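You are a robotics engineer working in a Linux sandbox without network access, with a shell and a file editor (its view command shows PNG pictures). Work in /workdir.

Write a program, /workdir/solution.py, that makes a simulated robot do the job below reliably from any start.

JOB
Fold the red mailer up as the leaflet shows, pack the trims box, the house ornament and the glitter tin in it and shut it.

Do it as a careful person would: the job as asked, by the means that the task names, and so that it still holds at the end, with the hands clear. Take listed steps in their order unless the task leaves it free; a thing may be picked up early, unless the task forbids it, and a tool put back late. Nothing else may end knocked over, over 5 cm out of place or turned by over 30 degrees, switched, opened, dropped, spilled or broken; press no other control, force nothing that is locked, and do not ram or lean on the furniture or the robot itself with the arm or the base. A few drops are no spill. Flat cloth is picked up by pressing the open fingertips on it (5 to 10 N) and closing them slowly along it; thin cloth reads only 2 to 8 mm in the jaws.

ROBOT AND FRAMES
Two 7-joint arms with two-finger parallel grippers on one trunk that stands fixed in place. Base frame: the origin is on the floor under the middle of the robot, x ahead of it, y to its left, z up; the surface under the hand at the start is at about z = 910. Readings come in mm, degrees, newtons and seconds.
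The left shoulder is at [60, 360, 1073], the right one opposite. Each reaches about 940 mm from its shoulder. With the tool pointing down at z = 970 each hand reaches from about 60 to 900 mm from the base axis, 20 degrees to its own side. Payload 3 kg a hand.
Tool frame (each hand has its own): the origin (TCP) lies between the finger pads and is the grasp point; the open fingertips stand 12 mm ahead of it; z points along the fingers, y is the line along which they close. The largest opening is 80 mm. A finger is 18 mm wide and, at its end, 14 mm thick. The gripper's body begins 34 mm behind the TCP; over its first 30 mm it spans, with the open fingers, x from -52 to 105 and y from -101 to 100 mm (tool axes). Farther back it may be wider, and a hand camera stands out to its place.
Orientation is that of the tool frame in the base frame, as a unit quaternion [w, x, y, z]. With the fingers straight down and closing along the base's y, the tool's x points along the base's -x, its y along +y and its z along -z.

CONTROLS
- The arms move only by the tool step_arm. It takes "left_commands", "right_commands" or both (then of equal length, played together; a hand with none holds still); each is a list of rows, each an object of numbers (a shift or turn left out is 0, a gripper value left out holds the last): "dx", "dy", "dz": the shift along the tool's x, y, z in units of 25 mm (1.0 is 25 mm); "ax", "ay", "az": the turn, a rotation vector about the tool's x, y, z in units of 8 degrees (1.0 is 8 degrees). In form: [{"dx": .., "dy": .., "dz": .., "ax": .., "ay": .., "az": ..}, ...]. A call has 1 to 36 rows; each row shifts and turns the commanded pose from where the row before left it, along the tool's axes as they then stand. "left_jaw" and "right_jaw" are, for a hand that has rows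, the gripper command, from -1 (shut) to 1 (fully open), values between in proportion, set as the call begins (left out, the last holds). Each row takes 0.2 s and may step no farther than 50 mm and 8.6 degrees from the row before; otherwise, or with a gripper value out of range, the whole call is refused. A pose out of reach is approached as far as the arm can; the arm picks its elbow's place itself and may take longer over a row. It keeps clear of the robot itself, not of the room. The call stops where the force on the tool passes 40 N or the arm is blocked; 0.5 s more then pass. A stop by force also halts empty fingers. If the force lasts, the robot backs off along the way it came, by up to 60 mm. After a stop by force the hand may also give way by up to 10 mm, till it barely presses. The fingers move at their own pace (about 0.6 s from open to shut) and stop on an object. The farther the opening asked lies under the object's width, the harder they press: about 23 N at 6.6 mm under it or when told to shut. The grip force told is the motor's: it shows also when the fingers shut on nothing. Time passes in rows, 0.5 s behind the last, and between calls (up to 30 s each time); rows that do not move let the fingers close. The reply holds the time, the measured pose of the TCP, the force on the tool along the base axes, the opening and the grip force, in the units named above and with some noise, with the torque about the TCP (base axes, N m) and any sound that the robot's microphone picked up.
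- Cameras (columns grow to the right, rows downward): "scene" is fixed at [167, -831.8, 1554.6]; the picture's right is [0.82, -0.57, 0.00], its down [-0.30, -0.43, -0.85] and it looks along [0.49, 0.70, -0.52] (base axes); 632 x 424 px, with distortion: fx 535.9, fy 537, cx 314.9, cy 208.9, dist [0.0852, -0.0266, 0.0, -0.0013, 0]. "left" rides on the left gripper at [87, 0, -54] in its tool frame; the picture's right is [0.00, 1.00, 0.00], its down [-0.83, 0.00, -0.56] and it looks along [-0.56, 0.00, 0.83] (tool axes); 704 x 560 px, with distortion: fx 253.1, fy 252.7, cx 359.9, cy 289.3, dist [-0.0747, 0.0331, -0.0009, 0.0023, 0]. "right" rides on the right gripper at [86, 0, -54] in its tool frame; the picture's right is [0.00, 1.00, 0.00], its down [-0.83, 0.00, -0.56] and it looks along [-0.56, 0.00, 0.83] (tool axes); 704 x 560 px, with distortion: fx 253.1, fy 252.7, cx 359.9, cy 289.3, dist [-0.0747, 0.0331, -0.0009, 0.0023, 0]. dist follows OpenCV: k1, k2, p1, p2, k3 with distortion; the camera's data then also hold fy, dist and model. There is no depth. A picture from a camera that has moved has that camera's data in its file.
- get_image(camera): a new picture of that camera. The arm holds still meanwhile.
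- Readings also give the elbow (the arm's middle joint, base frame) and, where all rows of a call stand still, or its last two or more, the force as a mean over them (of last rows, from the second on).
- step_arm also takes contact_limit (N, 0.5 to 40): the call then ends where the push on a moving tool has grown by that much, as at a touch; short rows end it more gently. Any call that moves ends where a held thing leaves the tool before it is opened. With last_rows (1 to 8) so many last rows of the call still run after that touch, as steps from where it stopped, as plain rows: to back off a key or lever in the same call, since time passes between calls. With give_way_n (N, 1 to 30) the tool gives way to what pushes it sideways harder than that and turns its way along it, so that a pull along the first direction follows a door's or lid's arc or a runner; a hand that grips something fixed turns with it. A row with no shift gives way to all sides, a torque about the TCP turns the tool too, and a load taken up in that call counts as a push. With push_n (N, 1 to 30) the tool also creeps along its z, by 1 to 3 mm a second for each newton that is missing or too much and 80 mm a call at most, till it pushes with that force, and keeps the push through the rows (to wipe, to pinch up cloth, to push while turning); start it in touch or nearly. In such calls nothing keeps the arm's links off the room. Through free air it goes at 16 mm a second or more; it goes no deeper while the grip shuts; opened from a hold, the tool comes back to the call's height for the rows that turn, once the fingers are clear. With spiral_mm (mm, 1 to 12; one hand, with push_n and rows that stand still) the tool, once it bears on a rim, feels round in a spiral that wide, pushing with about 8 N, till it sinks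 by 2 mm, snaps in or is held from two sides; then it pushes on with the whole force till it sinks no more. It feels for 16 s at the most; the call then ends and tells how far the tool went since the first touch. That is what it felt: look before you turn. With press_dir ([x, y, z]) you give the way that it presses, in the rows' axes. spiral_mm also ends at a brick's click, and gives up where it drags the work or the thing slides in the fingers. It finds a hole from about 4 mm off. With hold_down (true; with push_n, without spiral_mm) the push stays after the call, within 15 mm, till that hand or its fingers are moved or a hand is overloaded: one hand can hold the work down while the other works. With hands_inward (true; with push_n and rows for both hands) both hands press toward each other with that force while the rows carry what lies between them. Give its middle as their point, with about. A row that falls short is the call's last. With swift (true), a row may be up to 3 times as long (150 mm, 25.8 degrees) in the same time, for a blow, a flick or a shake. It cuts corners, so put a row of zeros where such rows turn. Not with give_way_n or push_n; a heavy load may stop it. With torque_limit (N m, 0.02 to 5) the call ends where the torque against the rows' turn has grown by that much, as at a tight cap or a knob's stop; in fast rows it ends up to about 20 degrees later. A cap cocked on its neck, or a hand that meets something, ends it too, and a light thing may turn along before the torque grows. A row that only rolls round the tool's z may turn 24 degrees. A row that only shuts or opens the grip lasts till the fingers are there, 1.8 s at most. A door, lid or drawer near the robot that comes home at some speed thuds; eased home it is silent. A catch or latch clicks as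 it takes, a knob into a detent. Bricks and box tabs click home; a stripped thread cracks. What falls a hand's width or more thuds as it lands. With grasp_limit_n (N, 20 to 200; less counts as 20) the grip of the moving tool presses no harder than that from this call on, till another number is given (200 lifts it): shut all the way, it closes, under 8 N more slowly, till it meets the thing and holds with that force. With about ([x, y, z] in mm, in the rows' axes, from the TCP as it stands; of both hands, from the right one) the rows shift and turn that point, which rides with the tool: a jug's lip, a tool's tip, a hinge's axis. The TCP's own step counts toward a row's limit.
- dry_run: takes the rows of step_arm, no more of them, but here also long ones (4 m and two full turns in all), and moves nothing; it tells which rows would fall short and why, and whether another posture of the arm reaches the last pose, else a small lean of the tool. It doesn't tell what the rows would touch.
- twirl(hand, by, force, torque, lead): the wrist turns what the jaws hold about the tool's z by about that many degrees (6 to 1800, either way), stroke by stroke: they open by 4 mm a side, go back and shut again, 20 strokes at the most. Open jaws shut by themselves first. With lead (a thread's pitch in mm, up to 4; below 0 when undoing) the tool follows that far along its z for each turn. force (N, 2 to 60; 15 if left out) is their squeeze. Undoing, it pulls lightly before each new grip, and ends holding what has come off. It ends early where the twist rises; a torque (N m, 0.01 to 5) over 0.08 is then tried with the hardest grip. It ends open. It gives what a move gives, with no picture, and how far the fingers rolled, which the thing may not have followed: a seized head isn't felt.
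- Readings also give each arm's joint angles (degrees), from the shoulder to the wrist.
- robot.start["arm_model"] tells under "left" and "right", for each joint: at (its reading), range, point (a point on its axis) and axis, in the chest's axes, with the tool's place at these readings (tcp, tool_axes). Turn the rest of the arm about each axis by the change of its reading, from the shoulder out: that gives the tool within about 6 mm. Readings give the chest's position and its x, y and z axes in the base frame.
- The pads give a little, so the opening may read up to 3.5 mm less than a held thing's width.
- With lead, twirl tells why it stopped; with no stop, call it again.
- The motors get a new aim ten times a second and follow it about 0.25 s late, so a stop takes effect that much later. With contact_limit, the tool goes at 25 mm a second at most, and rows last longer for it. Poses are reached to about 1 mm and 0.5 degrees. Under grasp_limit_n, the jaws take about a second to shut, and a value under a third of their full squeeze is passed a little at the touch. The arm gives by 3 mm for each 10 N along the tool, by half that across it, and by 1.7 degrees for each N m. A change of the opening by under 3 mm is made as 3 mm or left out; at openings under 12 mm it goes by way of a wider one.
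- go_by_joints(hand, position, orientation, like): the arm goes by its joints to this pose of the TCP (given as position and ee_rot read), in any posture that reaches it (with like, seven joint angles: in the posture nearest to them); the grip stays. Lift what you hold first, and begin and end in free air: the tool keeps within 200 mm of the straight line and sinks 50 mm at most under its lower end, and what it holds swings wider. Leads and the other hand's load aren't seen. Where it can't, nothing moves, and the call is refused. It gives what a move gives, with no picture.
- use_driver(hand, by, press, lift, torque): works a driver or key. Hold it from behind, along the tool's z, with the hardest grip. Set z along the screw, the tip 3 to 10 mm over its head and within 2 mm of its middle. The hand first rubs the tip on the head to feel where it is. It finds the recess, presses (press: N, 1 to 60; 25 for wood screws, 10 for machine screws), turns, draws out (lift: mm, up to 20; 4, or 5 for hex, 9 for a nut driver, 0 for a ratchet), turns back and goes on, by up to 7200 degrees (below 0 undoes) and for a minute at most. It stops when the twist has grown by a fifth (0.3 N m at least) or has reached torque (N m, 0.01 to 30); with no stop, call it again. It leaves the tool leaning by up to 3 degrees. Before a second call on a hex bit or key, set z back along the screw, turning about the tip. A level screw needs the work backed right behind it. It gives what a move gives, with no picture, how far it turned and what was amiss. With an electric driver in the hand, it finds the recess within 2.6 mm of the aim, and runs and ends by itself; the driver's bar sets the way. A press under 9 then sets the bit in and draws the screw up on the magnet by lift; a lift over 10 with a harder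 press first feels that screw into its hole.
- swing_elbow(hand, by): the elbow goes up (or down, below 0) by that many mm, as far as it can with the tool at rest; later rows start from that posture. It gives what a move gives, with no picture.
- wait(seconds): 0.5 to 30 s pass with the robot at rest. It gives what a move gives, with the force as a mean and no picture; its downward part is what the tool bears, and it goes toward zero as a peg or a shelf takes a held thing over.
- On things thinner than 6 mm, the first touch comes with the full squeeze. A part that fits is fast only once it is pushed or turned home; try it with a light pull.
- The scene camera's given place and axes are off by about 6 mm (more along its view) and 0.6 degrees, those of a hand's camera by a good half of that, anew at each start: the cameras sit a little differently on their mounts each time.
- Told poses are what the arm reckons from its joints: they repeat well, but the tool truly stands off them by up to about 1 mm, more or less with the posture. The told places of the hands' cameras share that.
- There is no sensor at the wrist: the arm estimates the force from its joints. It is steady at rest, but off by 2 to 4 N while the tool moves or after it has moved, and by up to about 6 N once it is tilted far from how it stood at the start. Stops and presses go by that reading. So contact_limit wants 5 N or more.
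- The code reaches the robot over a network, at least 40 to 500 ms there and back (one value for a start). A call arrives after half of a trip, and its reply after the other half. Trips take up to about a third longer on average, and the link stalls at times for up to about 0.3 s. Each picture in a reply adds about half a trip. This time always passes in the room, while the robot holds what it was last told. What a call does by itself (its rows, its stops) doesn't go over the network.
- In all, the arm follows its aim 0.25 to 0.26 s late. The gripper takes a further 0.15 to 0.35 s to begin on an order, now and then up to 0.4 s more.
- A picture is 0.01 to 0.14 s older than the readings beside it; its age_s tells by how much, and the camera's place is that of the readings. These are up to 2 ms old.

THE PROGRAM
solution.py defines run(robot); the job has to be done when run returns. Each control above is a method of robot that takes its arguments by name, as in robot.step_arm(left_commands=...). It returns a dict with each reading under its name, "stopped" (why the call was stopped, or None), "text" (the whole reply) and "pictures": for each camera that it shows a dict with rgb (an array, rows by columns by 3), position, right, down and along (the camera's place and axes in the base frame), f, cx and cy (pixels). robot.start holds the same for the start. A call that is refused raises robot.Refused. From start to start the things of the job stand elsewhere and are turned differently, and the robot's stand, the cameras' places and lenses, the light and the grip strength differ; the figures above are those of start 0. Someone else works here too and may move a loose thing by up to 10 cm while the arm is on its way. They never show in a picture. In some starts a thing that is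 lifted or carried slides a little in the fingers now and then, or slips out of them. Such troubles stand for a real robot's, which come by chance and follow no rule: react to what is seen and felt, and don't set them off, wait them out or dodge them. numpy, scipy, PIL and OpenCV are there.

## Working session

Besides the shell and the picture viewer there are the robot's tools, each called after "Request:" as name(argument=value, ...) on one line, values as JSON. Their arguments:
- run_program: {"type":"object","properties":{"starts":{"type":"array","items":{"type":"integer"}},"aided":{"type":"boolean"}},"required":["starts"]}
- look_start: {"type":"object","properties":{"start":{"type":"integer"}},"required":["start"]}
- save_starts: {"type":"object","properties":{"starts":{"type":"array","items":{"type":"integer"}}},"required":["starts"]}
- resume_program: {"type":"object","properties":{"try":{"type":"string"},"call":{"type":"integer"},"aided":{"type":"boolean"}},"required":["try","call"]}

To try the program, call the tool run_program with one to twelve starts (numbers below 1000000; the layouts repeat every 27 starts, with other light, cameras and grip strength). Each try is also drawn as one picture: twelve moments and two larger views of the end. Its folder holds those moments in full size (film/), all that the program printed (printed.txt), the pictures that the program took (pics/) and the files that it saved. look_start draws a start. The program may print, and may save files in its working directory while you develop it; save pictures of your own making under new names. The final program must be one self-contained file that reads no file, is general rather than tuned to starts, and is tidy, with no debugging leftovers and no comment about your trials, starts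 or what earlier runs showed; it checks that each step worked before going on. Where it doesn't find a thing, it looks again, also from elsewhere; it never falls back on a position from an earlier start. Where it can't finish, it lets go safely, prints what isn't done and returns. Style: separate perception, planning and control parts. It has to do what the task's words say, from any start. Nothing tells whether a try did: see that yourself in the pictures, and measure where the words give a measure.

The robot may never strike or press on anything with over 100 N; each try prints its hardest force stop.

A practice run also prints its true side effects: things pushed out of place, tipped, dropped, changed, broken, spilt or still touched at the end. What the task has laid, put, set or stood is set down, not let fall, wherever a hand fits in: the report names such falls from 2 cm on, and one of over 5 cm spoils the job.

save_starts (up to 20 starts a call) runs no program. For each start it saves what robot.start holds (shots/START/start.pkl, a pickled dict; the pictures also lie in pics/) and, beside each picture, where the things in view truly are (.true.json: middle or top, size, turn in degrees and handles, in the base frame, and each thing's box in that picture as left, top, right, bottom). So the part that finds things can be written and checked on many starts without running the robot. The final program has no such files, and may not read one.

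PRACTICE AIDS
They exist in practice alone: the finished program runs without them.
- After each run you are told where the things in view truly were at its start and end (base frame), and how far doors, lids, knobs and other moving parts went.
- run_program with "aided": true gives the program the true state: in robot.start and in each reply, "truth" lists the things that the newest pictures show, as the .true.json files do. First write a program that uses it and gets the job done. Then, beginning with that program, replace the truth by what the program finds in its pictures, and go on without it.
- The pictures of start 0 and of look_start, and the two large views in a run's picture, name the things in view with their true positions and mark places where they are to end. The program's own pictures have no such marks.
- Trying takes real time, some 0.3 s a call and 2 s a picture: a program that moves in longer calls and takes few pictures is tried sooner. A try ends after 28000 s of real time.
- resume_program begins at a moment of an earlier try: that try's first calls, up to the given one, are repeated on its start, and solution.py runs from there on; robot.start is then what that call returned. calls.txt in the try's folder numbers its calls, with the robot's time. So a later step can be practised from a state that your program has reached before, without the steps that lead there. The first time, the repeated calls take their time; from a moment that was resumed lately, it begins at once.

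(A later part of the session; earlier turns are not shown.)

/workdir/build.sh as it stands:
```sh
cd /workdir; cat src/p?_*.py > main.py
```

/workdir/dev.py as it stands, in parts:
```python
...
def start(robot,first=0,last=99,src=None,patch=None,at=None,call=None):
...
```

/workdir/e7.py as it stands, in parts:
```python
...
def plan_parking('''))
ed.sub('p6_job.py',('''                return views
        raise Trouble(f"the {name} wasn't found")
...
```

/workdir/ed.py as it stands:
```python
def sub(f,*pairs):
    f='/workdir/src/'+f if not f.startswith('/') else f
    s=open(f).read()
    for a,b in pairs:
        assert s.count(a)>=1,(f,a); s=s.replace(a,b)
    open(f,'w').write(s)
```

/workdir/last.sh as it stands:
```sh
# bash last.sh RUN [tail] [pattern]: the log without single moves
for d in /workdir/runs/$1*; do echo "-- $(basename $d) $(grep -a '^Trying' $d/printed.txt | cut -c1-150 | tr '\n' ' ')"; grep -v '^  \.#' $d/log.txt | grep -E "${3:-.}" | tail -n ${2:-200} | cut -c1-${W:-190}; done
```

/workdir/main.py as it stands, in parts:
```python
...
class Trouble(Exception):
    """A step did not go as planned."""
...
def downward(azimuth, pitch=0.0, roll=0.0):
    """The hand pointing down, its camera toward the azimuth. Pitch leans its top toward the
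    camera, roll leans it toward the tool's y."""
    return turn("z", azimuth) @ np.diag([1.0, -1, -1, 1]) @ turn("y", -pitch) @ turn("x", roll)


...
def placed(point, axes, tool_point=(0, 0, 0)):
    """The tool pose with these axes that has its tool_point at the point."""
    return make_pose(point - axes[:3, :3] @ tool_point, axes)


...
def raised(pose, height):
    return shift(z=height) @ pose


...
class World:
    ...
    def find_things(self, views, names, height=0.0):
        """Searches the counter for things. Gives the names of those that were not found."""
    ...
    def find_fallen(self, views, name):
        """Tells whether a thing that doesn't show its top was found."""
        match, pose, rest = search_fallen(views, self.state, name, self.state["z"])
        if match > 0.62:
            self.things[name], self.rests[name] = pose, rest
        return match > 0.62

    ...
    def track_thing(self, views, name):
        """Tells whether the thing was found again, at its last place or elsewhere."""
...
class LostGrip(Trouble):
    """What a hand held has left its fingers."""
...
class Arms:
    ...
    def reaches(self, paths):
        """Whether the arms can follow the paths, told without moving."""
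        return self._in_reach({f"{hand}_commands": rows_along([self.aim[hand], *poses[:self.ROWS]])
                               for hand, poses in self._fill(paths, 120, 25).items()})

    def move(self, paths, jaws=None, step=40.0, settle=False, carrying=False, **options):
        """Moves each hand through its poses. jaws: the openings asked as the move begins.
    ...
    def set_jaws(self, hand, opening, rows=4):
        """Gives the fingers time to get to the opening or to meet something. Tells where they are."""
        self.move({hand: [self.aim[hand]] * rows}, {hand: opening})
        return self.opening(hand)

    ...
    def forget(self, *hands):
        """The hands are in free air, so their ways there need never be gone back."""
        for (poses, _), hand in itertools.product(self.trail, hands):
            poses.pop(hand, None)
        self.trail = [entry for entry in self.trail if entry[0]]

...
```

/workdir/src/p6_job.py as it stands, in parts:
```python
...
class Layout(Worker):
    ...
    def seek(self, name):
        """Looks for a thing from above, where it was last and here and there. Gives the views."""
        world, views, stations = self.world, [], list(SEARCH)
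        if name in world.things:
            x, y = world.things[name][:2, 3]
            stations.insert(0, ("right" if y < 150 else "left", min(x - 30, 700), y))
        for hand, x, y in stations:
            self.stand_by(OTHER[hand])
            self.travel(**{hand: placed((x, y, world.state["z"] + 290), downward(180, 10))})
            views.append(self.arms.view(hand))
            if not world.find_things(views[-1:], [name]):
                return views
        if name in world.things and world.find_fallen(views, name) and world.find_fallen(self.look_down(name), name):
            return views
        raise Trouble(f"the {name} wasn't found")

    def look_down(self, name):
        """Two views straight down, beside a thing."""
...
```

```bash
cd /workdir; cat src/p5_control.py; cat dev.py | head -120
```

```text
# =================================================================================================
# Control
# =================================================================================================

class OutOfReach(Trouble):
    """The arm can't follow a path; nothing of its last part was moved."""


class LostGrip(Trouble):
    """What a hand held has left its fingers."""


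def rotation_between(a, b):
    return Rotation.from_matrix(a[:3, :3].T @ b[:3, :3]).as_rotvec(degrees=True)


def lean_and_azimuth(pose, hand):
    """The hand's lean as a rotation vector, and its camera's azimuth within the wrist's range."""
    z = pose[:3, 2]
    axis = np.cross((0, 0, -1.0), z)
    size = np.linalg.norm(axis)
    lean = axis / max(size, 1e-9) * bearing(-z[2], size)
    x = Rotation.from_rotvec(-lean, degrees=True).apply(pose[:3, 0])
    lowest = (-70 if hand == "left" else -290) - 60 * z[1]
    return lean, (bearing(x[0], x[1]) - lowest) % 360 + lowest


def between(a, b, hand, step, swing=7.5, least=1):
    """Poses from a to b, no more than a step and a swing apart, b included."""
    way, rotation = b[:3, 3] - a[:3, 3], rotation_between(a, b)
    angle = np.linalg.norm(rotation)
    if angle < 25:
        def axes(k):
            return a[:3, :3] @ Rotation.from_rotvec(rotation * k, degrees=True).as_matrix()
    else:
        (lean, azimuth), (end_lean, end_azimuth) = lean_and_azimuth(a, hand), lean_and_azimuth(b, hand)
        angle = abs(end_azimuth - azimuth) + np.linalg.norm(end_lean - lean)

        def axes(k):
            leaning = Rotation.from_rotvec(lean + (end_lean - lean) * k, degrees=True).as_matrix()
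            return leaning @ downward(azimuth + (end_azimuth - azimuth) * k)[:3, :3]
    count = int(np.ceil(max(np.linalg.norm(way) / step, angle / swing, least) - 1e-6))
    return [make_pose(a[:3, 3] + way * k, axes(k)) for k in np.arange(1, count + 1) / count]


def rows_along(poses):
    rows = []
    for a, b in zip(poses, poses[1:]):
        values = [*apply(inverse(a), b[:3, 3]) / 25, *rotation_between(a, b) / 8]
        rows.append(dict(zip(("dx", "dy", "dz", "ax", "ay", "az"), map(float, values))))
    return rows


ELBOW_UP = (0, -25, 20, 143, 35, 36, -45)        # joint angles of either arm at its lookout
ELBOW_OUT = (-80, 45, 125, 142, -55, 40, 30)


class Arms:
    """Moves the hands along base frame poses and keeps the newest readings."""

    ROWS = 36

    def __init__(self, robot):
        self.robot, self.reading = robot, robot.start
        self.aim = {hand: self.pose(hand) for hand in SIDES}
        self.asked = dict.fromkeys(SIDES, OPEN)
        self.leaning = {}                        # hand: how its aim was shifted to press straight
        self.trail = []                          # (poses, openings) that lead back to free air
        self.clicks = 0

    def pose(self, hand):
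        quaternion = np.roll(self.reading[f"{hand}_ee_rot"], -1)
        return make_pose(self.reading[f"{hand}_position"], Rotation.from_quat(quaternion).as_matrix())

    def force(self, hand):
        return np.array(self.reading[f"{hand}_force"])

    def opening(self, hand):
        return self.reading[f"{hand}_gripper_width"]

    def view(self, camera, picture=None):
        if picture is None:
            reply = self.robot.get_image(camera=camera)
            self.clicks += "click" in self._heard(reply)
            picture = reply["pictures"][camera]
        hands = {hand: (self.pose(hand), self.opening(hand), np.array(self.reading[f"{hand}_elbow"]))
                 for hand in SIDES}
        return View(camera, picture, hands)

    def reaches(self, paths):
        """Whether the arms can follow the paths, told without moving."""
        return self._in_reach({f"{hand}_commands": rows_along([self.aim[hand], *poses[:self.ROWS]])
                               for hand, poses in self._fill(paths, 120, 25).items()})

    def move(self, paths, jaws=None, step=40.0, settle=False, carrying=False, **options):
        """Moves each hand through its poses. jaws: the openings asked as the move begins.
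        settle: the move ends in free air, where the aim can be set to the measured pose.
        carrying: it is a trouble if what the fingers hold leaves them."""
        ahead = self._fill(paths, step)
        openings = {f"{hand}_jaw": float(opening) * 2 / OPEN - 1 for hand, opening in (jaws or {}).items()}
        self.trail.append(({hand: [self.aim[hand]] for hand in paths}, dict(self.asked)))
        self.asked.update(jaws or {})
        while any(ahead.values()):
            commands = {f"{hand}_commands": rows_along([self.aim[hand], *poses[:self.ROWS]])
                        for hand, poses in ahead.items()}
            length = max(sum(np.abs(list(row.values())).sum() for row in rows) for rows in commands.values())
            if length > 2.5 and not self._in_reach(commands):
                raise OutOfReach(f"a move of the {' and '.join(paths)} hand is out of reach")
            try:
                self.reading = self.robot.step_arm(**commands, **openings, **options)
            except self.robot.Refused as refusal:
                raise Trouble(f"a move was refused: {refusal}")
            self.clicks += "click" in self._heard(self.reading)
            stop = self.reading["stopped"]
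            row = re.search(r"row (\d+)", stop or "")
            done = min(int(row.group(1)) - 1 if row else self.ROWS, len(next(iter(ahead.values()))) - bool(stop))
            for hand, poses in ahead.items():
                self.trail[-1][0][hand] += poses[:done]
                self.aim[hand] = self.trail[-1][0][hand][-1]
            ahead = {hand: poses[done:] for hand, poses in ahead.items()}
            if not stop:
                continue
            self.aim.update({hand: self.pose(hand) for hand in paths})
            if "held thing" not in stop:
                raise Trouble(stop.split(";")[0])
            if carrying:
                self.forget(*paths)
                raise LostGrip("the thing left the fingers")
            ahead = self._fill(ahead, step)
        if settle:
            self.aim.update({hand: self.pose(hand) for hand in paths})

    def take_posture(self, hand, joints):
        """Keeps the tool's pose, in free air, and bends the arm about as the joint angles say."""
        if np.abs(np.subtract(self.reading[f"{hand}_joint angles"], joints)[[0, 2]]).max() < 45:
            return
        quaternion = np.roll(Rotation.from_matrix(self.aim[hand][:3, :3]).as_quat(), 1)
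        try:
            self.reading = self.robot.go_by_joints(hand=hand, position=self.aim[hand][:3, 3].tolist(),
                                                   orientation=quaternion.tolist(), like=list(joints))
        except self.robot.Refused:
            return
        self.aim[hand] = self.pose(hand)

    def set_jaws(self, hand, opening, rows=4):
        """Gives the fingers time to get to the opening or to meet something. Tells where they are."""
        self.move({hand: [self.aim[hand]] * rows}, {hand: opening})
        return self.opening(hand)

    def press(self, hand, pose, force):
        """Presses down at the pose and stays so, without dragging what is under the fingers."""
        self.move({hand: [raised(pose, 3)]})
        options = dict(press_dir=[float(-a) for a in pose[2, :3]], hold_down=True)
        self.leaning[hand] = np.zeros(3)
        for push in (9, force):
            self.move({hand: [self.aim[hand]] * 5}, push_n=push, **options)
        self.leaning[hand] = self.force(hand) * (0.3, 0.3, 0)
        self.move({hand: [shift(*self.leaning[hand]) @ self.aim[hand]] * 2}, push_n=force, **options)
        del self.trail[-3:]

    def ease_off(self, hand, height=20.0):
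        """Ends a press."""
        start = shift(*-self.leaning.pop(hand)) @ self.aim[hand]
        try:
            self.move({hand: [raised(start, 9), raised(start, 9 + height)]}, step=3, settle=True)
        except Trouble:
            self.move({hand: [raised(self.aim[hand], height)]}, step=3, settle=True)
        self.trail.pop()

    def forget(self, *hands):
        """The hands are in free air, so their ways there need never be gone back."""
        for (poses, _), hand in itertools.product(self.trail, hands):
            poses.pop(hand, None)
        self.trail = [entry for entry in self.trail if entry[0]]

    def go_back(self):
        """Takes the hands back the way they came, opening them where they had closed."""
        for hand in list(self.leaning):
            self.ease_off(hand)
        trail = list(self.trail)
        for poses, openings in reversed(trail):
            try:
                self.move({hand: path[::-1] for hand, path in poses.items()}, step=20)
                for hand in poses:
                    if openings[hand] > self.asked[hand]:
                        self.set_jaws(hand, openings[hand])
            except Trouble:
                continue
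        self.trail = []

    def _fill(self, paths, step, swing=7.5):
        """Lists of poses, a row apart, that lead the hands through their paths in step."""
        filled = {hand: [self.aim[hand]] for hand in paths}
        for index in range(max(map(len, paths.values()))):
            legs = {hand: (filled[hand][-1], path[min(index, len(path) - 1)], hand, step, swing)
                    for hand, path in paths.items()}
            count = max(len(between(*leg)) for leg in legs.values())
            for hand, leg in legs.items():
                filled[hand] += between(*leg, count)
        return {hand: poses[1:] for hand, poses in filled.items()}

    def _in_reach(self, commands):
        try:
            return self.robot.dry_run(**commands)["text"].startswith("every row is in reach")
        except self.robot.Refused:
            return False

    @staticmethod
    def _heard(reply):
        return "".join(line for line in reply["text"].splitlines() if line.startswith("heard"))

"""dev wrapper: logs estimates against truth, saves the job at each step"""
import sys,pickle,traceback,glob,time
sys.path.insert(0,'/workdir')
import main; from main import *
np.set_printoptions(precision=1,suppress=True,linewidth=200)
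F=[]
def log(*a):
    if not F: F.append(open('log.txt','w'))
    print(*a,file=F[0],flush=True)
def where():
    f=[x for x in traceback.extract_stack() if x.filename.endswith('main.py') and x.name not in('move','go','go_both','<listcomp>','set_jaws','attempt')]
    return '>'.join(x.name for x in f[-2:])+':%d'%f[-1].lineno if f else ''
short=lambda n:''.join(w[0] for w in n.split())
class Proxy:
    def __init__(s,r,n=0): s.r=r; s.n=n; s.Refused=r.Refused; s.start=r.start; s.tr={}; s.raw=[(c,p,{k:v for k,v in r.start.items() if k!='pictures'}) for c,p in r.start.get('pictures',{}).items()]; s.last=r.start; s.all=[]; s.note(r.start)
    def note(s,x):
        for t in x.get('truth') or []:
            o=s.tr.get(t['name'])
            if o and t['name'] in (*THINGS,'red mailer') and np.linalg.norm(np.subtract(t['centre'],o['centre']))>12: log('  .#%d MOVED'%s.n,t['name'],np.round([*o['centre'],o['yaw']]).astype(int),'->',np.round([*t['centre'],t['yaw'],t.get('tilt',0)]).astype(int),'since',o['n'])
            s.tr[t['name']]={**t,'n':s.n}; s.all.append(t)
    def dry_run(s,**k):
        x=s.r.dry_run(**k); s.n+=1
        if not x['text'].startswith('every row'): log('  #%d DRY'%s.n,where(),x['text'][:230].replace('\n',' '))
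        return x
    def get_image(s,**k):
        x=s.r.get_image(**k); s.n+=1; s.note(x)
        s.vlog(k['camera'],x)
        if s.raw is not None: s.raw.append((k['camera'],x['pictures'][k['camera']],{a:b for a,b in s.last.items() if a!='pictures'}))
        return x
    def vlog(s,c,x):
        with open('views.pkl','ab') as f: pickle.dump((s.n,c,{a:b for a,b in x['pictures'][c].items() if a!='rgb'},{a:b for a,b in s.last.items() if a not in('pictures','text','truth')},dict(s.job.world.state),dict(s.job.world.things),x.get('truth')),f)
    def step_arm(s,**k):
        x=s.last=s.r.step_arm(**k); s.n+=1; s.note(x); H=[h for h in SIDES if h+'_commands' in k]
        ang=' '.join(short(t['name'][11:])+'=%d'%t['now'] for t in x.get('truth') or [] if 'now' in t and 'mailer' in t['name'] and abs(t['now'])>1.5 and abs(t['now']-89.5)>2)
        for t in x.get('truth') or []:
            for h in H:
                if t['name'] in THINGS and 40<x[h+'_gripper_width']<56:
                    P=make_pose(x[h+'_position'],Rotation.from_quat(np.roll(x[h+'_ee_rot'],-1)).as_matrix()); q=apply(inverse(P),t['centre'])
                    if np.linalg.norm(q)<50: ang+=' HELD%s tilt %d'%(q,t.get('tilt',0))
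        heard=[l for l in x['text'].splitlines() if l.startswith('heard')]
        log('  .#%d t=%.0f'%(s.n,x['t']),where(),*['%s p%s F%s w%.1f g%.0f'%(h[0],np.round(x[h+'_position']).astype(int),np.round(x[h+'_force']).astype(int),x[h+'_gripper_width'],x[h+'_finger_force']) for h in H],ang,'|',*[str(np.round(x[h+'_joint angles']).astype(int)) for h in H])
        if x['stopped'] or heard: log('  #%d'%s.n,where(),(x['stopped'] or '')[:110],*heard)
        return x
    def __getattr__(s,name):
        def f(**k): x=s.last=getattr(s.r,name)(**k); s.n+=1; s.note(x); log('  #%d'%s.n,name,where(),x['stopped'] or '',*[str(np.round(x[h+'_joint angles']).astype(int)) for h in SIDES]); return x
        return f
def start(robot,first=0,last=99,src=None,patch=None,at=None,call=None):
    job=Job(robot); n=0
    if src:
        d=pickle.load(open('/workdir/runs/%s/job%d.pkl'%(src,first if at is None else at),'rb')); n=d.pop('n'); job.__dict__.update(d); job.arms.reading=robot.start; job.world.__dict__.setdefault('rests',{})
        if call: n=call; job.arms.aim={h:job.arms.pose(h) for h in SIDES}
    p=job.arms.robot=Proxy(robot,n); p.job=job; p.raw=None if src else p.raw; W=World
    def report(self,tag,st=None,share=0):
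        st=st or self.state; m=p.tr.get('red mailer'); o=[]
        for name in CREASES:
            t=p.tr.get('red mailer '+{'front':'front wall','back':'back wall','tuck':'tuck flap'}.get(name,name.replace('outer','outer wall').replace('inner','inner wall').replace('top','wall top').replace('wing','lid wing')))
            if t and p.n-t['n']<4 and (abs(t['now']-st[name])>2.5 or abs(t['now'])>15 and abs(t['now']-90)>1.5): o.append('%s=%d%+.0f'%(short(name),t['now'],st[name]-t['now']))
            elif not t and abs(st[name])>15: o.append('%s~%d'%(short(name),st[name]))
        log(' #%d'%p.n,tag,'%.2f'%share,np.round([st['x'],st['y'],st['yaw']]).astype(int),'err',np.array([st['x']-m['centre'][0],st['y']-m['centre'][1],wrap(st['yaw']-m['yaw'])]) if m else '',*o)
    def hook(cls,name,after):
        g=getattr(cls,name)
        def f(self,*a,**k): r=g(self,*a,**k); after(self,r,*a); return r
        setattr(cls,name,f)
    def thing(self,r,views,name):
        t=p.tr.get(name); P=self.things[name]
        log(' #%d'%p.n,name,r,np.round([*P[:2,3],yaw_of(P)]).astype(int),'err',(np.r_[P[:3,3]+[0,0,9]-t['centre'],wrap(yaw_of(P)-t['yaw'],180)],t['tilt']) if t else '', apply(inverse(self.mailer),t['centre']) if t else '')
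    hook(W,'track',lambda self,r,*a:report(self,where().split(':')[0],*r)); hook(W,'calibrate',lambda self,r,*a:report(self,'calibrate')); hook(W,'track_thing',thing)
    hook(World,'locate',lambda self,r,*a:'check_place' in where() and log(' #%d check'%p.n,where(),'%.2f'%r[1],np.array([r[0][k]-self.state[k] for k in('x','y','yaw')])))
    def fallen(self,r,views,name):
        t=p.tr.get(name); P=self.things[name]; log(' #%d fallen'%p.n,name,r,'%.2f'%SF[0],'h%d'%self.standing_height(name),np.round([*P[:2,3],yaw_of(P)]).astype(int),'true',np.round([*t['centre'],t['yaw'],t['tilt']]).astype(int))
    SF=[0]; sf=main.search_fallen
    def sf2(*a): r=sf(*a); SF[0]=r[0]; return r
    main.search_fallen=sf2; hook(W,'find_fallen',fallen)
    gb=Arms.go_back
    def go_back(self): log('== TROUBLE #%d'%p.n,sys.exc_info()[1]); gb(self)
    Arms.go_back=go_back
    if patch: patch(job)
    for i,(name,step) in enumerate(job.steps()):
        if i<first: continue
        job.arms.robot=None; pickle.dump({**{k:v for k,v in job.__dict__.items() if not callable(v)},'n':p.n},open('job%d.pkl'%i,'wb')); job.arms.robot=p
        if i>=last: break
        log('== %d %s call %d t=%.0f'%(i,name,p.n,job.arms.reading['t']))
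        try: ok=job.attempt(name,step)
        except Exception: log(traceback.format_exc()); raise
        if i==0 and p.raw: pickle.dump((p.raw,p.all),open('survey.pkl','wb')); p.raw=None
        if not ok: log('== FAILED',name); return job
    log('== END call %d t=%.0f'%(p.n,job.arms.reading['t']))
    return job
```

```bash
cd /workdir; cat > drop.py <<'E'
"""test patch: each thing is dropped once, turned"""
from main import *
def patch(modes):
    def p(job):
        carry=job.carry; left=dict(modes)
        def f(hand,name,grasp,*poses):
            if name not in left or len(poses)<2: return carry(hand,name,grasp,*poses)
            x,y,z,pitch,roll=left.pop(name); a=job.arms
            for az in (180,160,200,140,220,120,240,100):
                path=[raised(a.aim[hand],110),placed((x,y,1090),downward(az))]+[placed((x,y,1090),downward(az,pitch*k,roll*k)) for k in (.25,.5,.75,1)]+[placed((x,y,910+z),downward(az,pitch,roll))]*2
                if a.reaches({hand:path}): break
            print('drop',name,az)
            a.move({hand:path},step=15,carrying=True)
            a.set_jaws(hand,80); a.move({hand:[raised(a.aim[hand],110)]+[placed((x,y,1150),downward(az,pitch*k,roll*k)) for k in (.6,.3,0)]}); a.forget(hand)
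            raise LostGrip('test drop')
        job.carry=f
    return p
E
cat > solution.py <<'E'
import sys; sys.path.insert(0,'/workdir')
import dev,drop
M={'trims box':(720,-130,110,0,70),'house ornament':(720,-130,90,85,0),'glitter tin':(720,-130,90,85,0)}
def run(robot): dev.start(robot,first=8,last=11,src='109_start41',patch=drop.patch(M))
E
```

```text
(no output)
```

Request:
resume_program(try="109_start41", call=432, aided=true)

```text
start 41: the program ran to its end; ended at 927 s after 103 calls; force stops 0; side effects: gift trims was dropped, not set down; trims box was let fall 11 cm into its place; picture: runs/113_start41/film.png
truly, at the start (base frame, mm): red mailer middle [617.0, 52.0, 911.0], turned -106.0 degrees; trims box middle [737.0, -217.0, 919.0], turned -51.0 degrees; red mailer inside top [621.0, 51.0, 913.0], turned -106.0 degrees; house ornament middle [526.0, -265.0, 919.0], turned 9.0 degrees; glitter tin middle [631.0, -259.0, 919.0], turned 67.0 degrees; red mailer left front ear middle [567.0, 191.0, 911.0], turned to -0.0 degrees (shut 90.0, open 0.0); window wall middle [442.0, -390.0, 949.0], turned -135.0 degrees; red mailer left outer wall middle [654.0, 180.0, 911.0], turned to -0.0 degrees (shut 90.0, open 0.0); red mailer front wall middle [533.0, 77.0, 911.0], turned to 0.0 degrees (shut 90.0, open 0.0); red door gable middle [502.0, -450.0, 975.0], turned -135.0 degrees; window wall middle [472.0, -420.0, 949.0], turned -135.0 degrees; red mailer left wall top middle [664.0, 216.0, 911.0], turned to 0.0 degrees (shut 90.0, open 0.0); red mailer left inner wall middle [674.0, 251.0, 911.0], turned to 0.0 degrees (shut 90.0, open 0.0); snowy tree middle [565.0, -357.0, 957.0], turned -90.0 degrees;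 blue window gable middle [531.0, -479.0, 975.0], turned -135.0 degrees; red mailer left back ear middle [733.0, 143.0, 911.0], turned to 0.0 degrees (shut 90.0, open 0.0)
truly, at the end (base frame, mm): red mailer middle [597.0, 115.0, 965.0], turned -95.0 degrees; trims box middle [705.0, -156.0, 919.0], turned -93.0 degrees; red mailer inside top [598.0, 115.0, 961.0], turned -95.0 degrees; house ornament middle [526.0, -265.0, 919.0], turned 9.0 degrees; glitter tin middle [631.0, -259.0, 919.0], turned 67.0 degrees; red mailer front wall middle [630.0, 112.0, 1019.0], turned to 91.1 degrees (shut 90.0, open 0.0); red mailer right outer wall middle [622.0, 14.0, 965.0], turned to 89.6 degrees (shut 90.0, open 0.0); red mailer right inner wall middle [623.0, 21.0, 965.0], turned to 89.2 degrees (shut 90.0, open 0.0); red mailer left inner wall middle [639.0, 203.0, 965.0], turned to 89.5 degrees (shut 90.0, open 0.0); red mailer left outer wall middle [639.0, 210.0, 965.0], turned to 89.6 degrees (shut 90.0, open 0.0); dishwasher tablet middle [620.0, 360.0, 917.0], turned -66.0 degrees; red mailer right lid wing middle [703.0, -7.0, 932.0], turned to 1.1 degrees (shut 90.0, open 0.0); red mailer left lid wing middle [722.0, 217.0, 931.0], turned to -0.6 degrees (shut 90.0, open 0.0); red mailer lid middle [713.0, 105.0, 931.0], turned to 22.0 degrees (shut 90.0, open 0.0); dishwasher tablet middle [635.0, 420.0, 917.0], turned -78.0 degrees; dishwasher start button middle [462.0, 32.0, 791.0], slid to -0.0 (shut 0.0, open 2.0)
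truly, parts that move: red mailer left front ear turns from 90 (shut) to 0 (open) degrees: -0 at the start, -0 to 89.5 on the way, 89.5 at the end; red mailer left outer wall turns from 90 (shut) to 0 (open) degrees: -0 at the start, -0 to 89.6 on the way, 89.6 at the end; red mailer front wall turns from 90 (shut) to 0 (open) degrees: 0 at the start, 0 to 91.1 on the way, 91.1 at the end; red mailer left wall top turns from 90 (shut) to 0 (open) degrees: 0 at the start, 0 to 89.9 on the way, 89.9 at the end; red mailer left inner wall turns from 90 (shut) to 0 (open) degrees: 0 at the start, 0 to 89.9 on the way, 89.5 at the end; red mailer left back ear turns from 90 (shut) to 0 (open) degrees: 0 at the start, 0 to 0 on the way, 0 at the end; red mailer left lid wing turns from 90 (shut) to 0 (open) degrees: -0.6 at the start, -0.6 to -0.6 on the way, -0.6 at the end; red mailer right lid wing turns from 90 (shut) to 0 (open) degrees: -0.8 at the start, -0.8 to 1.1 on the way, 1.1 at the end
drop trims box 180
Trying to pack the trims box: a move of the right hand is out of reach.
Trying to pack the trims box: the mailer isn't seen as it should be.
Trying to pack the trims box: the mailer isn't seen as it should be.
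Trying to pack the trims box: the mailer isn't seen as it should be.
Trying to pack the trims box: the mailer isn't seen as it should be.
Trying to pack the trims box: the mailer isn't seen as it should be.
Trying to pack the trims box: the mailer isn't seen as it should be.
```

```bash
cd /workdir; bash last.sh 113 100 | grep -v "look \|check" | cut -c1-200; grep MOVED runs/113*/log.txt | cut -c1-120
```

```text
-- 113_start41 Trying to pack the trims box: a move of the right hand is out of reach. Trying to pack the trims box: the mailer isn't seen as it should be. Trying to pack the trims box: the mailer isn
== 8 pack the trims box call 432 t=718
 #438 trims box True [ 736 -215  -51] err (array([-0.8,  1.5,  0. , -0.2]), 0) [298.3 168.5   9. ]
  #448 DRY put_in>_in_reach:1613 right hand would fall short: row 3 (row 3: the arm is stretched; short by 13.0 mm and 0.0 degrees; another posture of the arm reaches the last pose)
== TROUBLE #448 a move of the right hand is out of reach
== TROUBLE #470 the mailer isn't seen as it should be
== TROUBLE #483 the mailer isn't seen as it should be
== TROUBLE #496 the mailer isn't seen as it should be
== TROUBLE #509 the mailer isn't seen as it should be
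== TROUBLE #522 the mailer isn't seen as it should be
== TROUBLE #535 the mailer isn't seen as it should be
== FAILED pack the trims box
  .#443 MOVED trims box [ 737 -216  919  -51] -> [ 735 -218  951  -51    0] since 442
  .#446 MOVED red mailer [568  80 911 -90] -> [596 115 965 -95  90] since 443
  .#446 MOVED trims box [ 735 -218  951  -51] -> [ 723 -140 1025  -93   69] since 443
  .#447 MOVED trims box [ 723 -140 1025  -93] -> [ 706 -157  919  -93    0] since 446
```

```bash
cd /workdir; sed -i 's/a.move({hand:\[raised(a.aim\[hand\],110)\]+\[placed((x,y,1150),downward(az,pitch\*k,roll\*k)) for k in (.6,.3,0)\]})/a.move({hand:[raised(a.aim[hand],80)]+[placed((x-40,y,1090),downward(az,pitch*k,roll*k)) for k in (.6,.3,0)]})/' drop.py
cat > solution.py <<'E'
import sys; sys.path.insert(0,'/workdir')
import dev,drop
M={'trims box':(760,-195,70,88,0),'house ornament':(760,-195,70,100,0),'glitter tin':(760,-195,68,90,0)}
def run(robot): dev.start(robot,first=8,last=11,src='109_start41',patch=drop.patch(M))
E
```

```text
(no output)
```

Request:
resume_program(try="109_start41", call=432, aided=true)

```text
start 41: the program ran to its end; ended at 1124 s after 245 calls; force stops 1, the hardest at 40 N; side effects: none; picture: runs/114_start41/film.png
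truly, at the start (base frame, mm): red mailer middle [617.0, 52.0, 911.0], turned -106.0 degrees; trims box middle [737.0, -217.0, 919.0], turned -51.0 degrees; red mailer inside top [621.0, 51.0, 913.0], turned -106.0 degrees; house ornament middle [526.0, -265.0, 919.0], turned 9.0 degrees; glitter tin middle [631.0, -259.0, 919.0], turned 67.0 degrees; red mailer left front ear middle [567.0, 191.0, 911.0], turned to -0.0 degrees (shut 90.0, open 0.0); window wall middle [442.0, -390.0, 949.0], turned -135.0 degrees; red mailer left outer wall middle [654.0, 180.0, 911.0], turned to -0.0 degrees (shut 90.0, open 0.0); red mailer front wall middle [533.0, 77.0, 911.0], turned to 0.0 degrees (shut 90.0, open 0.0); red door gable middle [502.0, -450.0, 975.0], turned -135.0 degrees; window wall middle [472.0, -420.0, 949.0], turned -135.0 degrees; red mailer left wall top middle [664.0, 216.0, 911.0], turned to 0.0 degrees (shut 90.0, open 0.0); red mailer left inner wall middle [674.0, 251.0, 911.0], turned to 0.0 degrees (shut 90.0, open 0.0); snowy tree middle [565.0, -357.0, 957.0], turned -90.0 degrees; blue window gable middle [531.0, -479.0, 975.0], turned -135.0 degrees; red mailer left back ear middle [733.0, 143.0, 911.0], turned to 0.0 degrees (shut 90.0, open 0.0)
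truly, at the end (base frame, mm): red mailer middle [568.0, 81.0, 911.0], turned -90.0 degrees; trims box middle [572.0, 135.0, 922.0], turned -91.0 degrees; red mailer inside top [572.0, 81.0, 913.0], turned -90.0 degrees; house ornament middle [572.0, 27.0, 922.0], turned -88.0 degrees; glitter tin middle [566.0, 81.0, 922.0], turned 60.0 degrees; red mailer right lid wing middle [624.0, -31.0, 1032.0], turned to -0.8 degrees (shut 90.0, open 0.0); red mailer left lid wing middle [623.0, 193.0, 1032.0], turned to -0.6 degrees (shut 90.0, open 0.0); red mailer right wall top middle [568.0, -14.0, 980.0], turned to 88.8 degrees (shut 90.0, open 0.0); red mailer left wall top middle [568.0, 176.0, 980.0], turned to 89.5 degrees (shut 90.0, open 0.0); red mailer right front ear middle [538.0, -14.0, 944.0], turned to 89.5 degrees (shut 90.0, open 0.0); red mailer left front ear middle [537.0, 176.0, 944.0], turned to 89.5 degrees (shut 90.0, open 0.0); red mailer tuck flap middle [623.0, 81.0, 1115.0], turned to 0.8 degrees (shut 90.0, open 0.0); red mailer right outer wall middle [568.0, -17.0, 946.0], turned to 89.6 degrees (shut 90.0, open 0.0); red mailer left outer wall middle [568.0, 180.0, 946.0], turned to 89.6 degrees (shut 90.0, open 0.0); red mailer right inner wall middle [568.0, -10.0, 946.0], turned to 90.6 degrees (shut 90.0, open 0.0); red mailer left inner wall middle [568.0, 173.0, 946.0], turned to 89.9 degrees (shut 90.0, open 0.0)
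truly, parts that move: red mailer left front ear turns from 90 (shut) to 0 (open) degrees: -0 at the start, -0 to 89.5 on the way, 89.5 at the end; red mailer left outer wall turns from 90 (shut) to 0 (open) degrees: -0 at the start, -0 to 89.6 on the way, 89.6 at the end; red mailer front wall turns from 90 (shut) to 0 (open) degrees: 0 at the start, 0 to 89.3 on the way, 89.3 at the end; red mailer left wall top turns from 90 (shut) to 0 (open) degrees: 0 at the start, 0 to 89.5 on the way, 89.5 at the end; red mailer left inner wall turns from 90 (shut) to 0 (open) degrees: 0 at the start, 0 to 89.9 on the way, 89.9 at the end; red mailer left back ear turns from 90 (shut) to 0 (open) degrees: 0 at the start, 0 to 89.5 on the way, 89.5 at the end; red mailer left lid wing turns from 90 (shut) to 0 (open) degrees: -0.6 at the start, -0.6 to -0.6 on the way, -0.6 at the end; red mailer right lid wing turns from 90 (shut) to 0 (open) degrees: -0.8 at the start, -0.8 to -0.8 on the way, -0.8 at the end
drop trims box 160
Trying to pack the trims box: stopped in row 32 (right hand): the force on the tool passed its limit at 40 N (the readings are from after the stop).
drop house ornament 160
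Trying to pack the house ornament: a move of the right hand is out of reach.
drop glitter tin 160
Trying to pack the glitter tin: stopped in row 33 (right hand): the arm was blocked (forearm on something outside).
```

```bash
cd /workdir; bash last.sh 114 100 | grep -v "look \|check" | cut -c1-200; grep MOVED runs/114*/log.txt | cut -c1-120
```

```text
-- 114_start41 Trying to pack the trims box: stopped in row 32 (right hand): the force on the tool passed its limit at 40 N (the readings are from after the stop). Trying to pack the house ornament: a
== 8 pack the trims box call 432 t=718
 #438 trims box True [ 736 -215  -51] err (array([-0.8,  1.5,  0. , -0.2]), 0) [298.3 168.5   9. ]
  #444 DRY reaches>_in_reach:1613 right hand would fall short: row 8, 9 (row 8: joint 5, 7 at its end (1 is at the shoulder); short by 97.0 mm and 1.0 degrees; another posture of the arm rea
  #447 pack>put_in:2301 stopped in row 32 (right hand): the force on the tool passed its limit at 40 N (the readings are from after th
== TROUBLE #447 stopped in row 32 (right hand): the force on the tool passed its limit at 40 N (the readings are from after the stop)
  #449 go_back:1592 stopped in row 2 (right hand): the arm was blocked (forearm on something outside); the commanded pose is now t
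  #459 go_by_joints retire>take_posture:1548  [  7 -31  27 146  39  31 -39] [  7 -34  -9 132  -5  82   1]
 #480 trims box True [ 735 -215  -50] err (array([-0.9,  0.7,  0. ,  0.7]), 0) [296.7 167.9   9. ]
 #498 trims box True [572 137 -90] err (array([-0.1,  1.4,  0. ,  0.5]), 0) [-55.6   4.4  12. ]
== 9 pack the house ornament call 504 t=836
 #512 house ornament True [ 527 -266   10] err (array([ 0.6, -0.5,  0. ,  0.6]), 0) [346.7 -41.9   9. ]
 #520 house ornament True [ 526 -263    9] err (array([-0.4,  2. ,  0. ,  0.1]), 0) [346.7 -41.9   9. ]
 #536 house ornament True [ 508 -222  -67] err (array([ 2.2, -0.4,  0. , -0.2]), 0) [303.7 -61.8   9. ]
 #541 house ornament True [ 506 -221  -67] err (array([-0.3,  0.7,  0. , -0.3]), 0) [303.7 -61.8   9. ]
  #547 DRY reaches>_in_reach:1613 right hand would fall short: row 8, 9, 10 (row 8: joint 5, 7 at its end (1 is at the shoulder); short by 1.0 mm and 11.0 degrees; another posture of the arm
  #551 DRY put_in>_in_reach:1613 right hand would fall short: row 8, 10, 12, 14 (row 8: joint 5, 7 at its end (1 is at the shoulder); short by 16.0 mm and 1.0 degrees; another posture of the
== TROUBLE #551 a move of the right hand is out of reach
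 #583 house ornament True [ 506 -221  -67] err (array([-1.1,  0.5,  0. , -0.1]), 0) [303.9 -61.    9. ]
 #601 house ornament True [571  28 -88] err (array([-1.1,  0.8,  0. , -0.1]), 0) [55.   4.3 12. ]
== 10 pack the glitter tin call 607 t=1011
 #613 glitter tin True [ 629 -257   37] err (array([ -1.8,   2.3,   0. , -30.5]), 0) [340.7  63.    9. ]
  #619 DRY reaches>_in_reach:1613 right hand would fall short: row 8, 9 (row 8: joint 5, 7 at its end (1 is at the shoulder); short by 105.0 mm and 2.0 degrees; another posture of the arm re
  #622 pack>put_in:2301 stopped in row 33 (right hand): the arm was blocked (forearm on something outside); the commanded pose is now 
== TROUBLE #622 stopped in row 33 (right hand): the arm was blocked (forearm on something outside)
  #624 go_back:1592 stopped in row 3 (right hand): the arm was blocked (forearm on something outside); the commanded pose is now t
  #634 go_by_joints retire>take_posture:1548  [  7 -31  27 146  39  31 -39] [  0 -34  -4 132  -2  82  -2]
 #655 glitter tin True [ 629 -256   37] err (array([ -1. ,   2.1,   0. , -29.9]), 0) [339.5  61.8   9. ]
 #671 glitter tin True [565  83  30] err (array([ -1.4,   1.7,   0. , -29.9]), 0) [ 0.4 -1.6 12. ]
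== END call 677 t=1123
  .#443 MOVED trims box [ 737 -216  919  -51] -> [ 734 -217  951  -51    0] since 442
  .#447 MOVED trims box [ 734 -217  951  -51] -> [ 766 -198 1075 -109   81] since 443
  .#451 MOVED trims box [ 766 -198 1076 -110] -> [ 736 -216  919  -51    0] since 449
  .#485 MOVED trims box [ 735 -215  919  -51] -> [ 733 -217  950  -51    0] since 484
  .#488 MOVED trims box [ 733 -217  950  -51] -> [ 571  115 1017  -90   20] since 485
  .#492 MOVED trims box [ 571  116 1017  -90] -> [571 128 934 -91  20] since 490
  .#493 MOVED trims box [571 128 934 -91] -> [572 132 922 -90   0] since 492
  .#525 MOVED house ornament [ 528 -273  919   27] -> [ 528 -273  951   27    0] since 524
  .#529 MOVED house ornament [ 528 -273  951   27] -> [ 537 -209  951  -97    1] since 525
  .#531 MOVED house ornament [ 537 -209  951  -97] -> [ 506 -223  951  -67    0] since 529
  .#532 MOVED house ornament [ 506 -223  951  -67] -> [ 506 -222  921  -67    1] since 531
  .#546 MOVED house ornament [ 506 -222  919  -67] -> [ 504 -223  951  -67    0] since 545
  .#550 MOVED house ornament [ 504 -223  951  -67] -> [ 770 -198 1090 -110   55] since 546
  .#553 MOVED house ornament [ 770 -198 1090 -110] -> [ 505 -223  965  -67    1] since 550
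  .#554 MOVED house ornament [ 505 -223  965  -67] -> [ 504 -222  952  -67    1] since 553
  .#555 MOVED house ornament [ 504 -222  952  -67] -> [ 506 -222  919  -67    0] since 554
  .#588 MOVED house ornament [ 506 -222  919  -67] -> [ 504 -223  951  -67    0] since 587
  .#591 MOVED house ornament [ 504 -223  951  -67] -> [ 572   45 1018  -90   20] since 588
  .#595 MOVED house ornament [ 572   45 1017  -90] -> [572  34 933 -90  20] since 593
  .#618 MOVED glitter tin [ 630 -257  919   67] -> [ 629 -258  951   67    0] since 617
  .#622 MOVED glitter tin [ 629 -258  951   67] -> [ 767 -199 1084   68   88] since 618
  .#626 MOVED glitter tin [ 767 -199 1086   69] -> [ 630 -257  919   67    0] since 624
  .#660 MOVED glitter tin [ 630 -256  919   67] -> [ 630 -256  951   67    0] since 659
  .#663 MOVED glitter tin [ 630 -256  951   67] -> [ 566   80 1025   60    0] since 660
  .#667 MOVED glitter tin [ 566   80 1025   60] -> [566  81 941  60   0] since 665
  .#668 MOVED glitter tin [566  81 941  60] -> [566  81 922  60   0] since 667
```

```bash
cd /workdir; cat > solution.py <<'E'
import sys; sys.path.insert(0,'/workdir')
import dev,drop
M={'trims box':(760,-195,165,86,0),'house ornament':(760,-195,165,84,0),'glitter tin':(760,-195,165,86,0)}
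def run(robot): dev.start(robot,first=8,last=11,src='109_start41',patch=drop.patch(M))
E
sed -i 's/if a.reaches({hand:path}): break/if a.reaches({hand:path}) and a._in_reach({hand+"_commands":rows_along([a.aim[hand],*a._fill({hand:path},40)[hand][:36]])}): break/' drop.py
```

```text
(no output)
```

Request:
resume_program(try="109_start41", call=432, aided=true)

```text
start 41: the program ran to its end; ended at 1067 s after 223 calls; force stops 6, the hardest at 47 N; side effects: gift trims was dropped, not set down; trims box was let fall 12 cm into its place; picture: runs/115_start41/film.png
truly, at the start (base frame, mm): red mailer middle [617.0, 52.0, 911.0], turned -106.0 degrees; trims box middle [737.0, -217.0, 919.0], turned -51.0 degrees; red mailer inside top [621.0, 51.0, 913.0], turned -106.0 degrees; house ornament middle [526.0, -265.0, 919.0], turned 9.0 degrees; glitter tin middle [631.0, -259.0, 919.0], turned 67.0 degrees; red mailer left front ear middle [567.0, 191.0, 911.0], turned to -0.0 degrees (shut 90.0, open 0.0); window wall middle [442.0, -390.0, 949.0], turned -135.0 degrees; red mailer left outer wall middle [654.0, 180.0, 911.0], turned to -0.0 degrees (shut 90.0, open 0.0); red mailer front wall middle [533.0, 77.0, 911.0], turned to 0.0 degrees (shut 90.0, open 0.0); red door gable middle [502.0, -450.0, 975.0], turned -135.0 degrees; window wall middle [472.0, -420.0, 949.0], turned -135.0 degrees; red mailer left wall top middle [664.0, 216.0, 911.0], turned to 0.0 degrees (shut 90.0, open 0.0); red mailer left inner wall middle [674.0, 251.0, 911.0], turned to 0.0 degrees (shut 90.0, open 0.0); snowy tree middle [565.0, -357.0, 957.0], turned -90.0 degrees; blue window gable middle [531.0, -479.0, 975.0], turned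 -135.0 degrees; red mailer left back ear middle [733.0, 143.0, 911.0], turned to 0.0 degrees (shut 90.0, open 0.0)
truly, at the end (base frame, mm): red mailer middle [568.0, 80.0, 911.0], turned -90.0 degrees; trims box middle [763.0, -191.0, 950.0], turned -89.0 degrees; red mailer inside top [572.0, 80.0, 913.0], turned -90.0 degrees; house ornament middle [526.0, -265.0, 919.0], turned 9.0 degrees; glitter tin middle [631.0, -259.0, 919.0], turned 67.0 degrees; red mailer right lid wing middle [624.0, -32.0, 1032.0], turned to -0.8 degrees (shut 90.0, open 0.0); red mailer right wall top middle [569.0, -15.0, 980.0], turned to 89.3 degrees (shut 90.0, open 0.0); red mailer right outer wall middle [569.0, -18.0, 946.0], turned to 89.6 degrees (shut 90.0, open 0.0); snowy tree middle [565.0, -357.0, 957.0], turned -90.0 degrees; red mailer right inner wall middle [569.0, -11.0, 946.0], turned to 90.1 degrees (shut 90.0, open 0.0); snowy tree middle [618.0, -410.0, 957.0], turned -90.0 degrees; red mailer lid middle [623.0, 80.0, 1032.0], turned to 0.4 degrees (shut 90.0, open 0.0); red mailer back wall middle [623.0, 80.0, 946.0], turned to 89.2 degrees (shut 90.0, open 0.0); leaflet middle [932.0, -468.0, 1043.0], turned -93.0 degrees; red mailer tuck flap middle [624.0, 80.0, 1115.0], turned to 0.8 degrees (shut 90.0, open 0.0); red mailer left lid wing middle [623.0, 193.0, 1032.0], turned to -0.6 degrees (shut 90.0, open 0.0)
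truly, parts that move: red mailer left front ear turns from 90 (shut) to 0 (open) degrees: -0 at the start, -0 to 89.5 on the way, 89.5 at the end; red mailer left outer wall turns from 90 (shut) to 0 (open) degrees: -0 at the start, -0 to 89.6 on the way, 89.6 at the end; red mailer front wall turns from 90 (shut) to 0 (open) degrees: 0 at the start, 0 to 89.2 on the way, 89.2 at the end; red mailer left wall top turns from 90 (shut) to 0 (open) degrees: 0 at the start, 0 to 89.5 on the way, 89.5 at the end; red mailer left inner wall turns from 90 (shut) to 0 (open) degrees: 0 at the start, 0 to 89.9 on the way, 89.9 at the end; red mailer left back ear turns from 90 (shut) to 0 (open) degrees: 0 at the start, 0 to 89.5 on the way, 89.5 at the end; red mailer left lid wing turns from 90 (shut) to 0 (open) degrees: -0.6 at the start, -0.6 to -0.6 on the way, -0.6 at the end; red mailer right lid wing turns from 90 (shut) to 0 (open) degrees: -0.8 at the start, -0.8 to -0.8 on the way, -0.8 at the end
drop trims box 180
Trying to pack the trims box: test drop.
Trying to pack the trims box: stopped in row 5 (right hand): the force on the tool passed its limit at 47 N (the readings are from after the stop).
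Trying to pack the trims box: stopped in row 5 (right hand): the force on the tool passed its limit at 45 N (the readings are from after the stop).
Trying to pack the trims box: stopped in row 5 (right hand): the force on the tool passed its limit at 44 N (the readings are from after the stop).
Trying to pack the trims box: stopped in row 5 (right hand): the force on the tool passed its limit at 44 N (the readings are from after the stop).
Trying to pack the trims box: stopped in row 5 (right hand): the force on the tool passed its limit at 47 N (the readings are from after the stop).
Trying to pack the trims box: stopped in row 4 (right hand): the force on the tool passed its limit at 44 N (the readings are from after the stop).
```

```bash
cd /workdir; bash last.sh 115 100 | grep -v "look \|check" | cut -c1-170; grep MOVED runs/115*/log.txt | cut -c1-120
```

```text
-- 115_start41 Trying to pack the trims box: test drop. Trying to pack the trims box: stopped in row 5 (right hand): the force on the tool passed its limit at 47 N (the r
== 8 pack the trims box call 432 t=718
 #438 trims box True [ 736 -216  -51] err (array([-0.9,  1.4,  0. , -0.1]), 0) [298.3 168.5   9. ]
  #448 pack>put_in:2301  heard: thud
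== TROUBLE #450 test drop
  #453 go_by_joints retire>take_posture:1548  [  6 -31  28 146  39  32 -39] [  7 -34  -9 132  -5  82   0]
 #478 trims box True [ 772 -197  -98] err (array([ 12.2,  -2.3, -31. ,  -7.6]), 90) [276. 192.  40.]
  #481 pick_up>grip:1888 stopped in row 5 (right hand): the force on the tool passed its limit at 47 N (the readings are from after the
== TROUBLE #481 stopped in row 5 (right hand): the force on the tool passed its limit at 47 N (the readings are from after the stop)
 #512 trims box True [ 773 -197  -98] err (array([ 11.7,  -2.6, -31. ,  -7.9]), 90) [274.8 192.8  40. ]
  #515 pick_up>grip:1888 stopped in row 5 (right hand): the force on the tool passed its limit at 45 N (the readings are from after the
== TROUBLE #515 stopped in row 5 (right hand): the force on the tool passed its limit at 45 N (the readings are from after the stop)
  #522 go_by_joints retire>take_posture:1548  [  7 -31  27 146  39  32 -38] [  2 -34  -5 133  -3  82  -1]
 #547 trims box True [ 773 -196  -97] err (array([ 11.9,  -2.1, -31. ,  -7.4]), 90) [274.6 193.1  40. ]
  #550 pick_up>grip:1888 stopped in row 5 (right hand): the force on the tool passed its limit at 44 N (the readings are from after the
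== TROUBLE #550 stopped in row 5 (right hand): the force on the tool passed its limit at 44 N (the readings are from after the stop)
 #581 trims box True [ 773 -195  -97] err (array([ 11.4,  -1.8, -31. ,  -7.9]), 90) [274.  193.6  40. ]
  #584 pick_up>grip:1888 stopped in row 5 (right hand): the force on the tool passed its limit at 44 N (the readings are from after the
== TROUBLE #584 stopped in row 5 (right hand): the force on the tool passed its limit at 44 N (the readings are from after the stop)
  #590 go_by_joints retire>take_posture:1548  [  7 -31  27 146  39  32 -39] [ -2 -34  -3 132  -1  82  -3]
 #615 trims box True [ 774 -194  -98] err (array([ 11.7,  -2.4, -31. ,  -8.8]), 90) [273.  193.9  40. ]
  #618 pick_up>grip:1888 stopped in row 5 (right hand): the force on the tool passed its limit at 47 N (the readings are from after the
== TROUBLE #618 stopped in row 5 (right hand): the force on the tool passed its limit at 47 N (the readings are from after the stop)
 #649 trims box True [ 775 -194  -98] err (array([ 11.5,  -2.9, -31. ,  -8.9]), 90) [272.1 194.6  40. ]
  #652 pick_up>grip:1888 stopped in row 4 (right hand): the force on the tool passed its limit at 44 N (the readings are from after the
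== TROUBLE #652 stopped in row 4 (right hand): the force on the tool passed its limit at 44 N (the readings are from after the stop)
== FAILED pack the trims box
  .#443 MOVED trims box [ 736 -216  919  -51] -> [ 735 -217  950  -51    0] since 442
  .#447 MOVED trims box [ 735 -217  950  -51] -> [ 768 -195 1075  -90   79] since 443
  .#448 MOVED trims box [ 768 -195 1075  -90] -> [ 762 -195  950  -90   88] since 447
```

```bash
cd /workdir; cat > /tmp/e.py <<'E'
import sys; sys.path.insert(0,'/workdir')
import ed
ed.sub('p6_job.py',('''            if not world.find_things(views[-1:], [name]):
                return views
        if name in world.things and world.find_fallen(views, name) and world.find_fallen(self.look_down(name), name):
            return views
        raise Trouble(f"the {name} wasn't found")
''','''            if found := not world.find_things(views[-1:], [name]):
                break
        if found or name in world.things and world.find_fallen(views, name):
            near = self.look_down(name)          # in a single view a thing on its edge can pass for a flat one
            if world.track_thing(near, name) or world.find_fallen(near, name):
                return views
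        raise Trouble(f"the {name} wasn't found")
'''))
E
python3 /tmp/e.py; bash build.sh
```

```text
(no output)
```

Request:
resume_program(try="109_start41", call=432, aided=true)

```text
start 41: the program ran to its end; ended at 1841 s after 661 calls; force stops 0; side effects: none; picture: runs/116_start41/film.png
truly, at the start (base frame, mm): red mailer middle [617.0, 52.0, 911.0], turned -106.0 degrees; trims box middle [737.0, -217.0, 919.0], turned -51.0 degrees; red mailer inside top [621.0, 51.0, 913.0], turned -106.0 degrees; house ornament middle [526.0, -265.0, 919.0], turned 9.0 degrees; glitter tin middle [631.0, -259.0, 919.0], turned 67.0 degrees; red mailer left front ear middle [567.0, 191.0, 911.0], turned to -0.0 degrees (shut 90.0, open 0.0); window wall middle [442.0, -390.0, 949.0], turned -135.0 degrees; red mailer left outer wall middle [654.0, 180.0, 911.0], turned to -0.0 degrees (shut 90.0, open 0.0); red mailer front wall middle [533.0, 77.0, 911.0], turned to 0.0 degrees (shut 90.0, open 0.0); red door gable middle [502.0, -450.0, 975.0], turned -135.0 degrees; window wall middle [472.0, -420.0, 949.0], turned -135.0 degrees; red mailer left wall top middle [664.0, 216.0, 911.0], turned to 0.0 degrees (shut 90.0, open 0.0); red mailer left inner wall middle [674.0, 251.0, 911.0], turned to 0.0 degrees (shut 90.0, open 0.0); snowy tree middle [565.0, -357.0, 957.0], turned -90.0 degrees; blue window gable middle [531.0, -479.0, 975.0], turned -135.0 degrees; red mailer left back ear middle [733.0, 143.0, 911.0], turned to 0.0 degrees (shut 90.0, open 0.0)
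truly, at the end (base frame, mm): red mailer middle [568.0, 79.0, 911.0], turned -90.0 degrees; trims box middle [571.0, 135.0, 922.0], turned -92.0 degrees; red mailer inside top [572.0, 79.0, 913.0], turned -90.0 degrees; house ornament middle [572.0, 26.0, 922.0], turned -88.0 degrees; glitter tin middle [564.0, 79.0, 922.0], turned 41.0 degrees; red mailer left lid wing middle [623.0, 191.0, 1032.0], turned to -0.6 degrees (shut 90.0, open 0.0); red mailer right lid wing middle [624.0, -33.0, 1032.0], turned to -0.8 degrees (shut 90.0, open 0.0); red mailer left wall top middle [568.0, 174.0, 980.0], turned to 89.5 degrees (shut 90.0, open 0.0); red mailer right wall top middle [569.0, -16.0, 980.0], turned to 89.2 degrees (shut 90.0, open 0.0); red mailer left front ear middle [537.0, 174.0, 944.0], turned to 89.5 degrees (shut 90.0, open 0.0); red mailer right front ear middle [538.0, -16.0, 944.0], turned to 89.5 degrees (shut 90.0, open 0.0); red mailer tuck flap middle [623.0, 79.0, 1115.0], turned to 0.8 degrees (shut 90.0, open 0.0); red mailer left outer wall middle [568.0, 178.0, 946.0], turned to 89.6 degrees (shut 90.0, open 0.0); red mailer right outer wall middle [569.0, -19.0, 946.0], turned to 89.6 degrees (shut 90.0, open 0.0); red mailer left inner wall middle [568.0, 170.0, 946.0], turned to 89.9 degrees (shut 90.0, open 0.0); red mailer right inner wall middle [569.0, -12.0, 946.0], turned to 90.2 degrees (shut 90.0, open 0.0)
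truly, parts that move: red mailer left front ear turns from 90 (shut) to 0 (open) degrees: -0 at the start, -0 to 89.5 on the way, 89.5 at the end; red mailer left outer wall turns from 90 (shut) to 0 (open) degrees: -0 at the start, -0 to 89.6 on the way, 89.6 at the end; red mailer front wall turns from 90 (shut) to 0 (open) degrees: 0 at the start, 0 to 89.3 on the way, 89.3 at the end; red mailer left wall top turns from 90 (shut) to 0 (open) degrees: 0 at the start, 0 to 89.5 on the way, 89.5 at the end; red mailer left inner wall turns from 90 (shut) to 0 (open) degrees: 0 at the start, 0 to 89.9 on the way, 89.9 at the end; red mailer left back ear turns from 90 (shut) to 0 (open) degrees: 0 at the start, 0 to 89.5 on the way, 89.5 at the end; red mailer left lid wing turns from 90 (shut) to 0 (open) degrees: -0.6 at the start, -0.6 to -0.6 on the way, -0.6 at the end; red mailer right lid wing turns from 90 (shut) to 0 (open) degrees: -0.8 at the start, -0.8 to -0.8 on the way, -0.8 at the end
drop trims box 180
Trying to pack the trims box: test drop.
drop house ornament 180
Trying to pack the house ornament: test drop.
drop glitter tin 180
Trying to pack the glitter tin: test drop.
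Trying to pack the glitter tin: the thing left the fingers.
Trying to pack the glitter tin: the glitter tin could not be taken.
```

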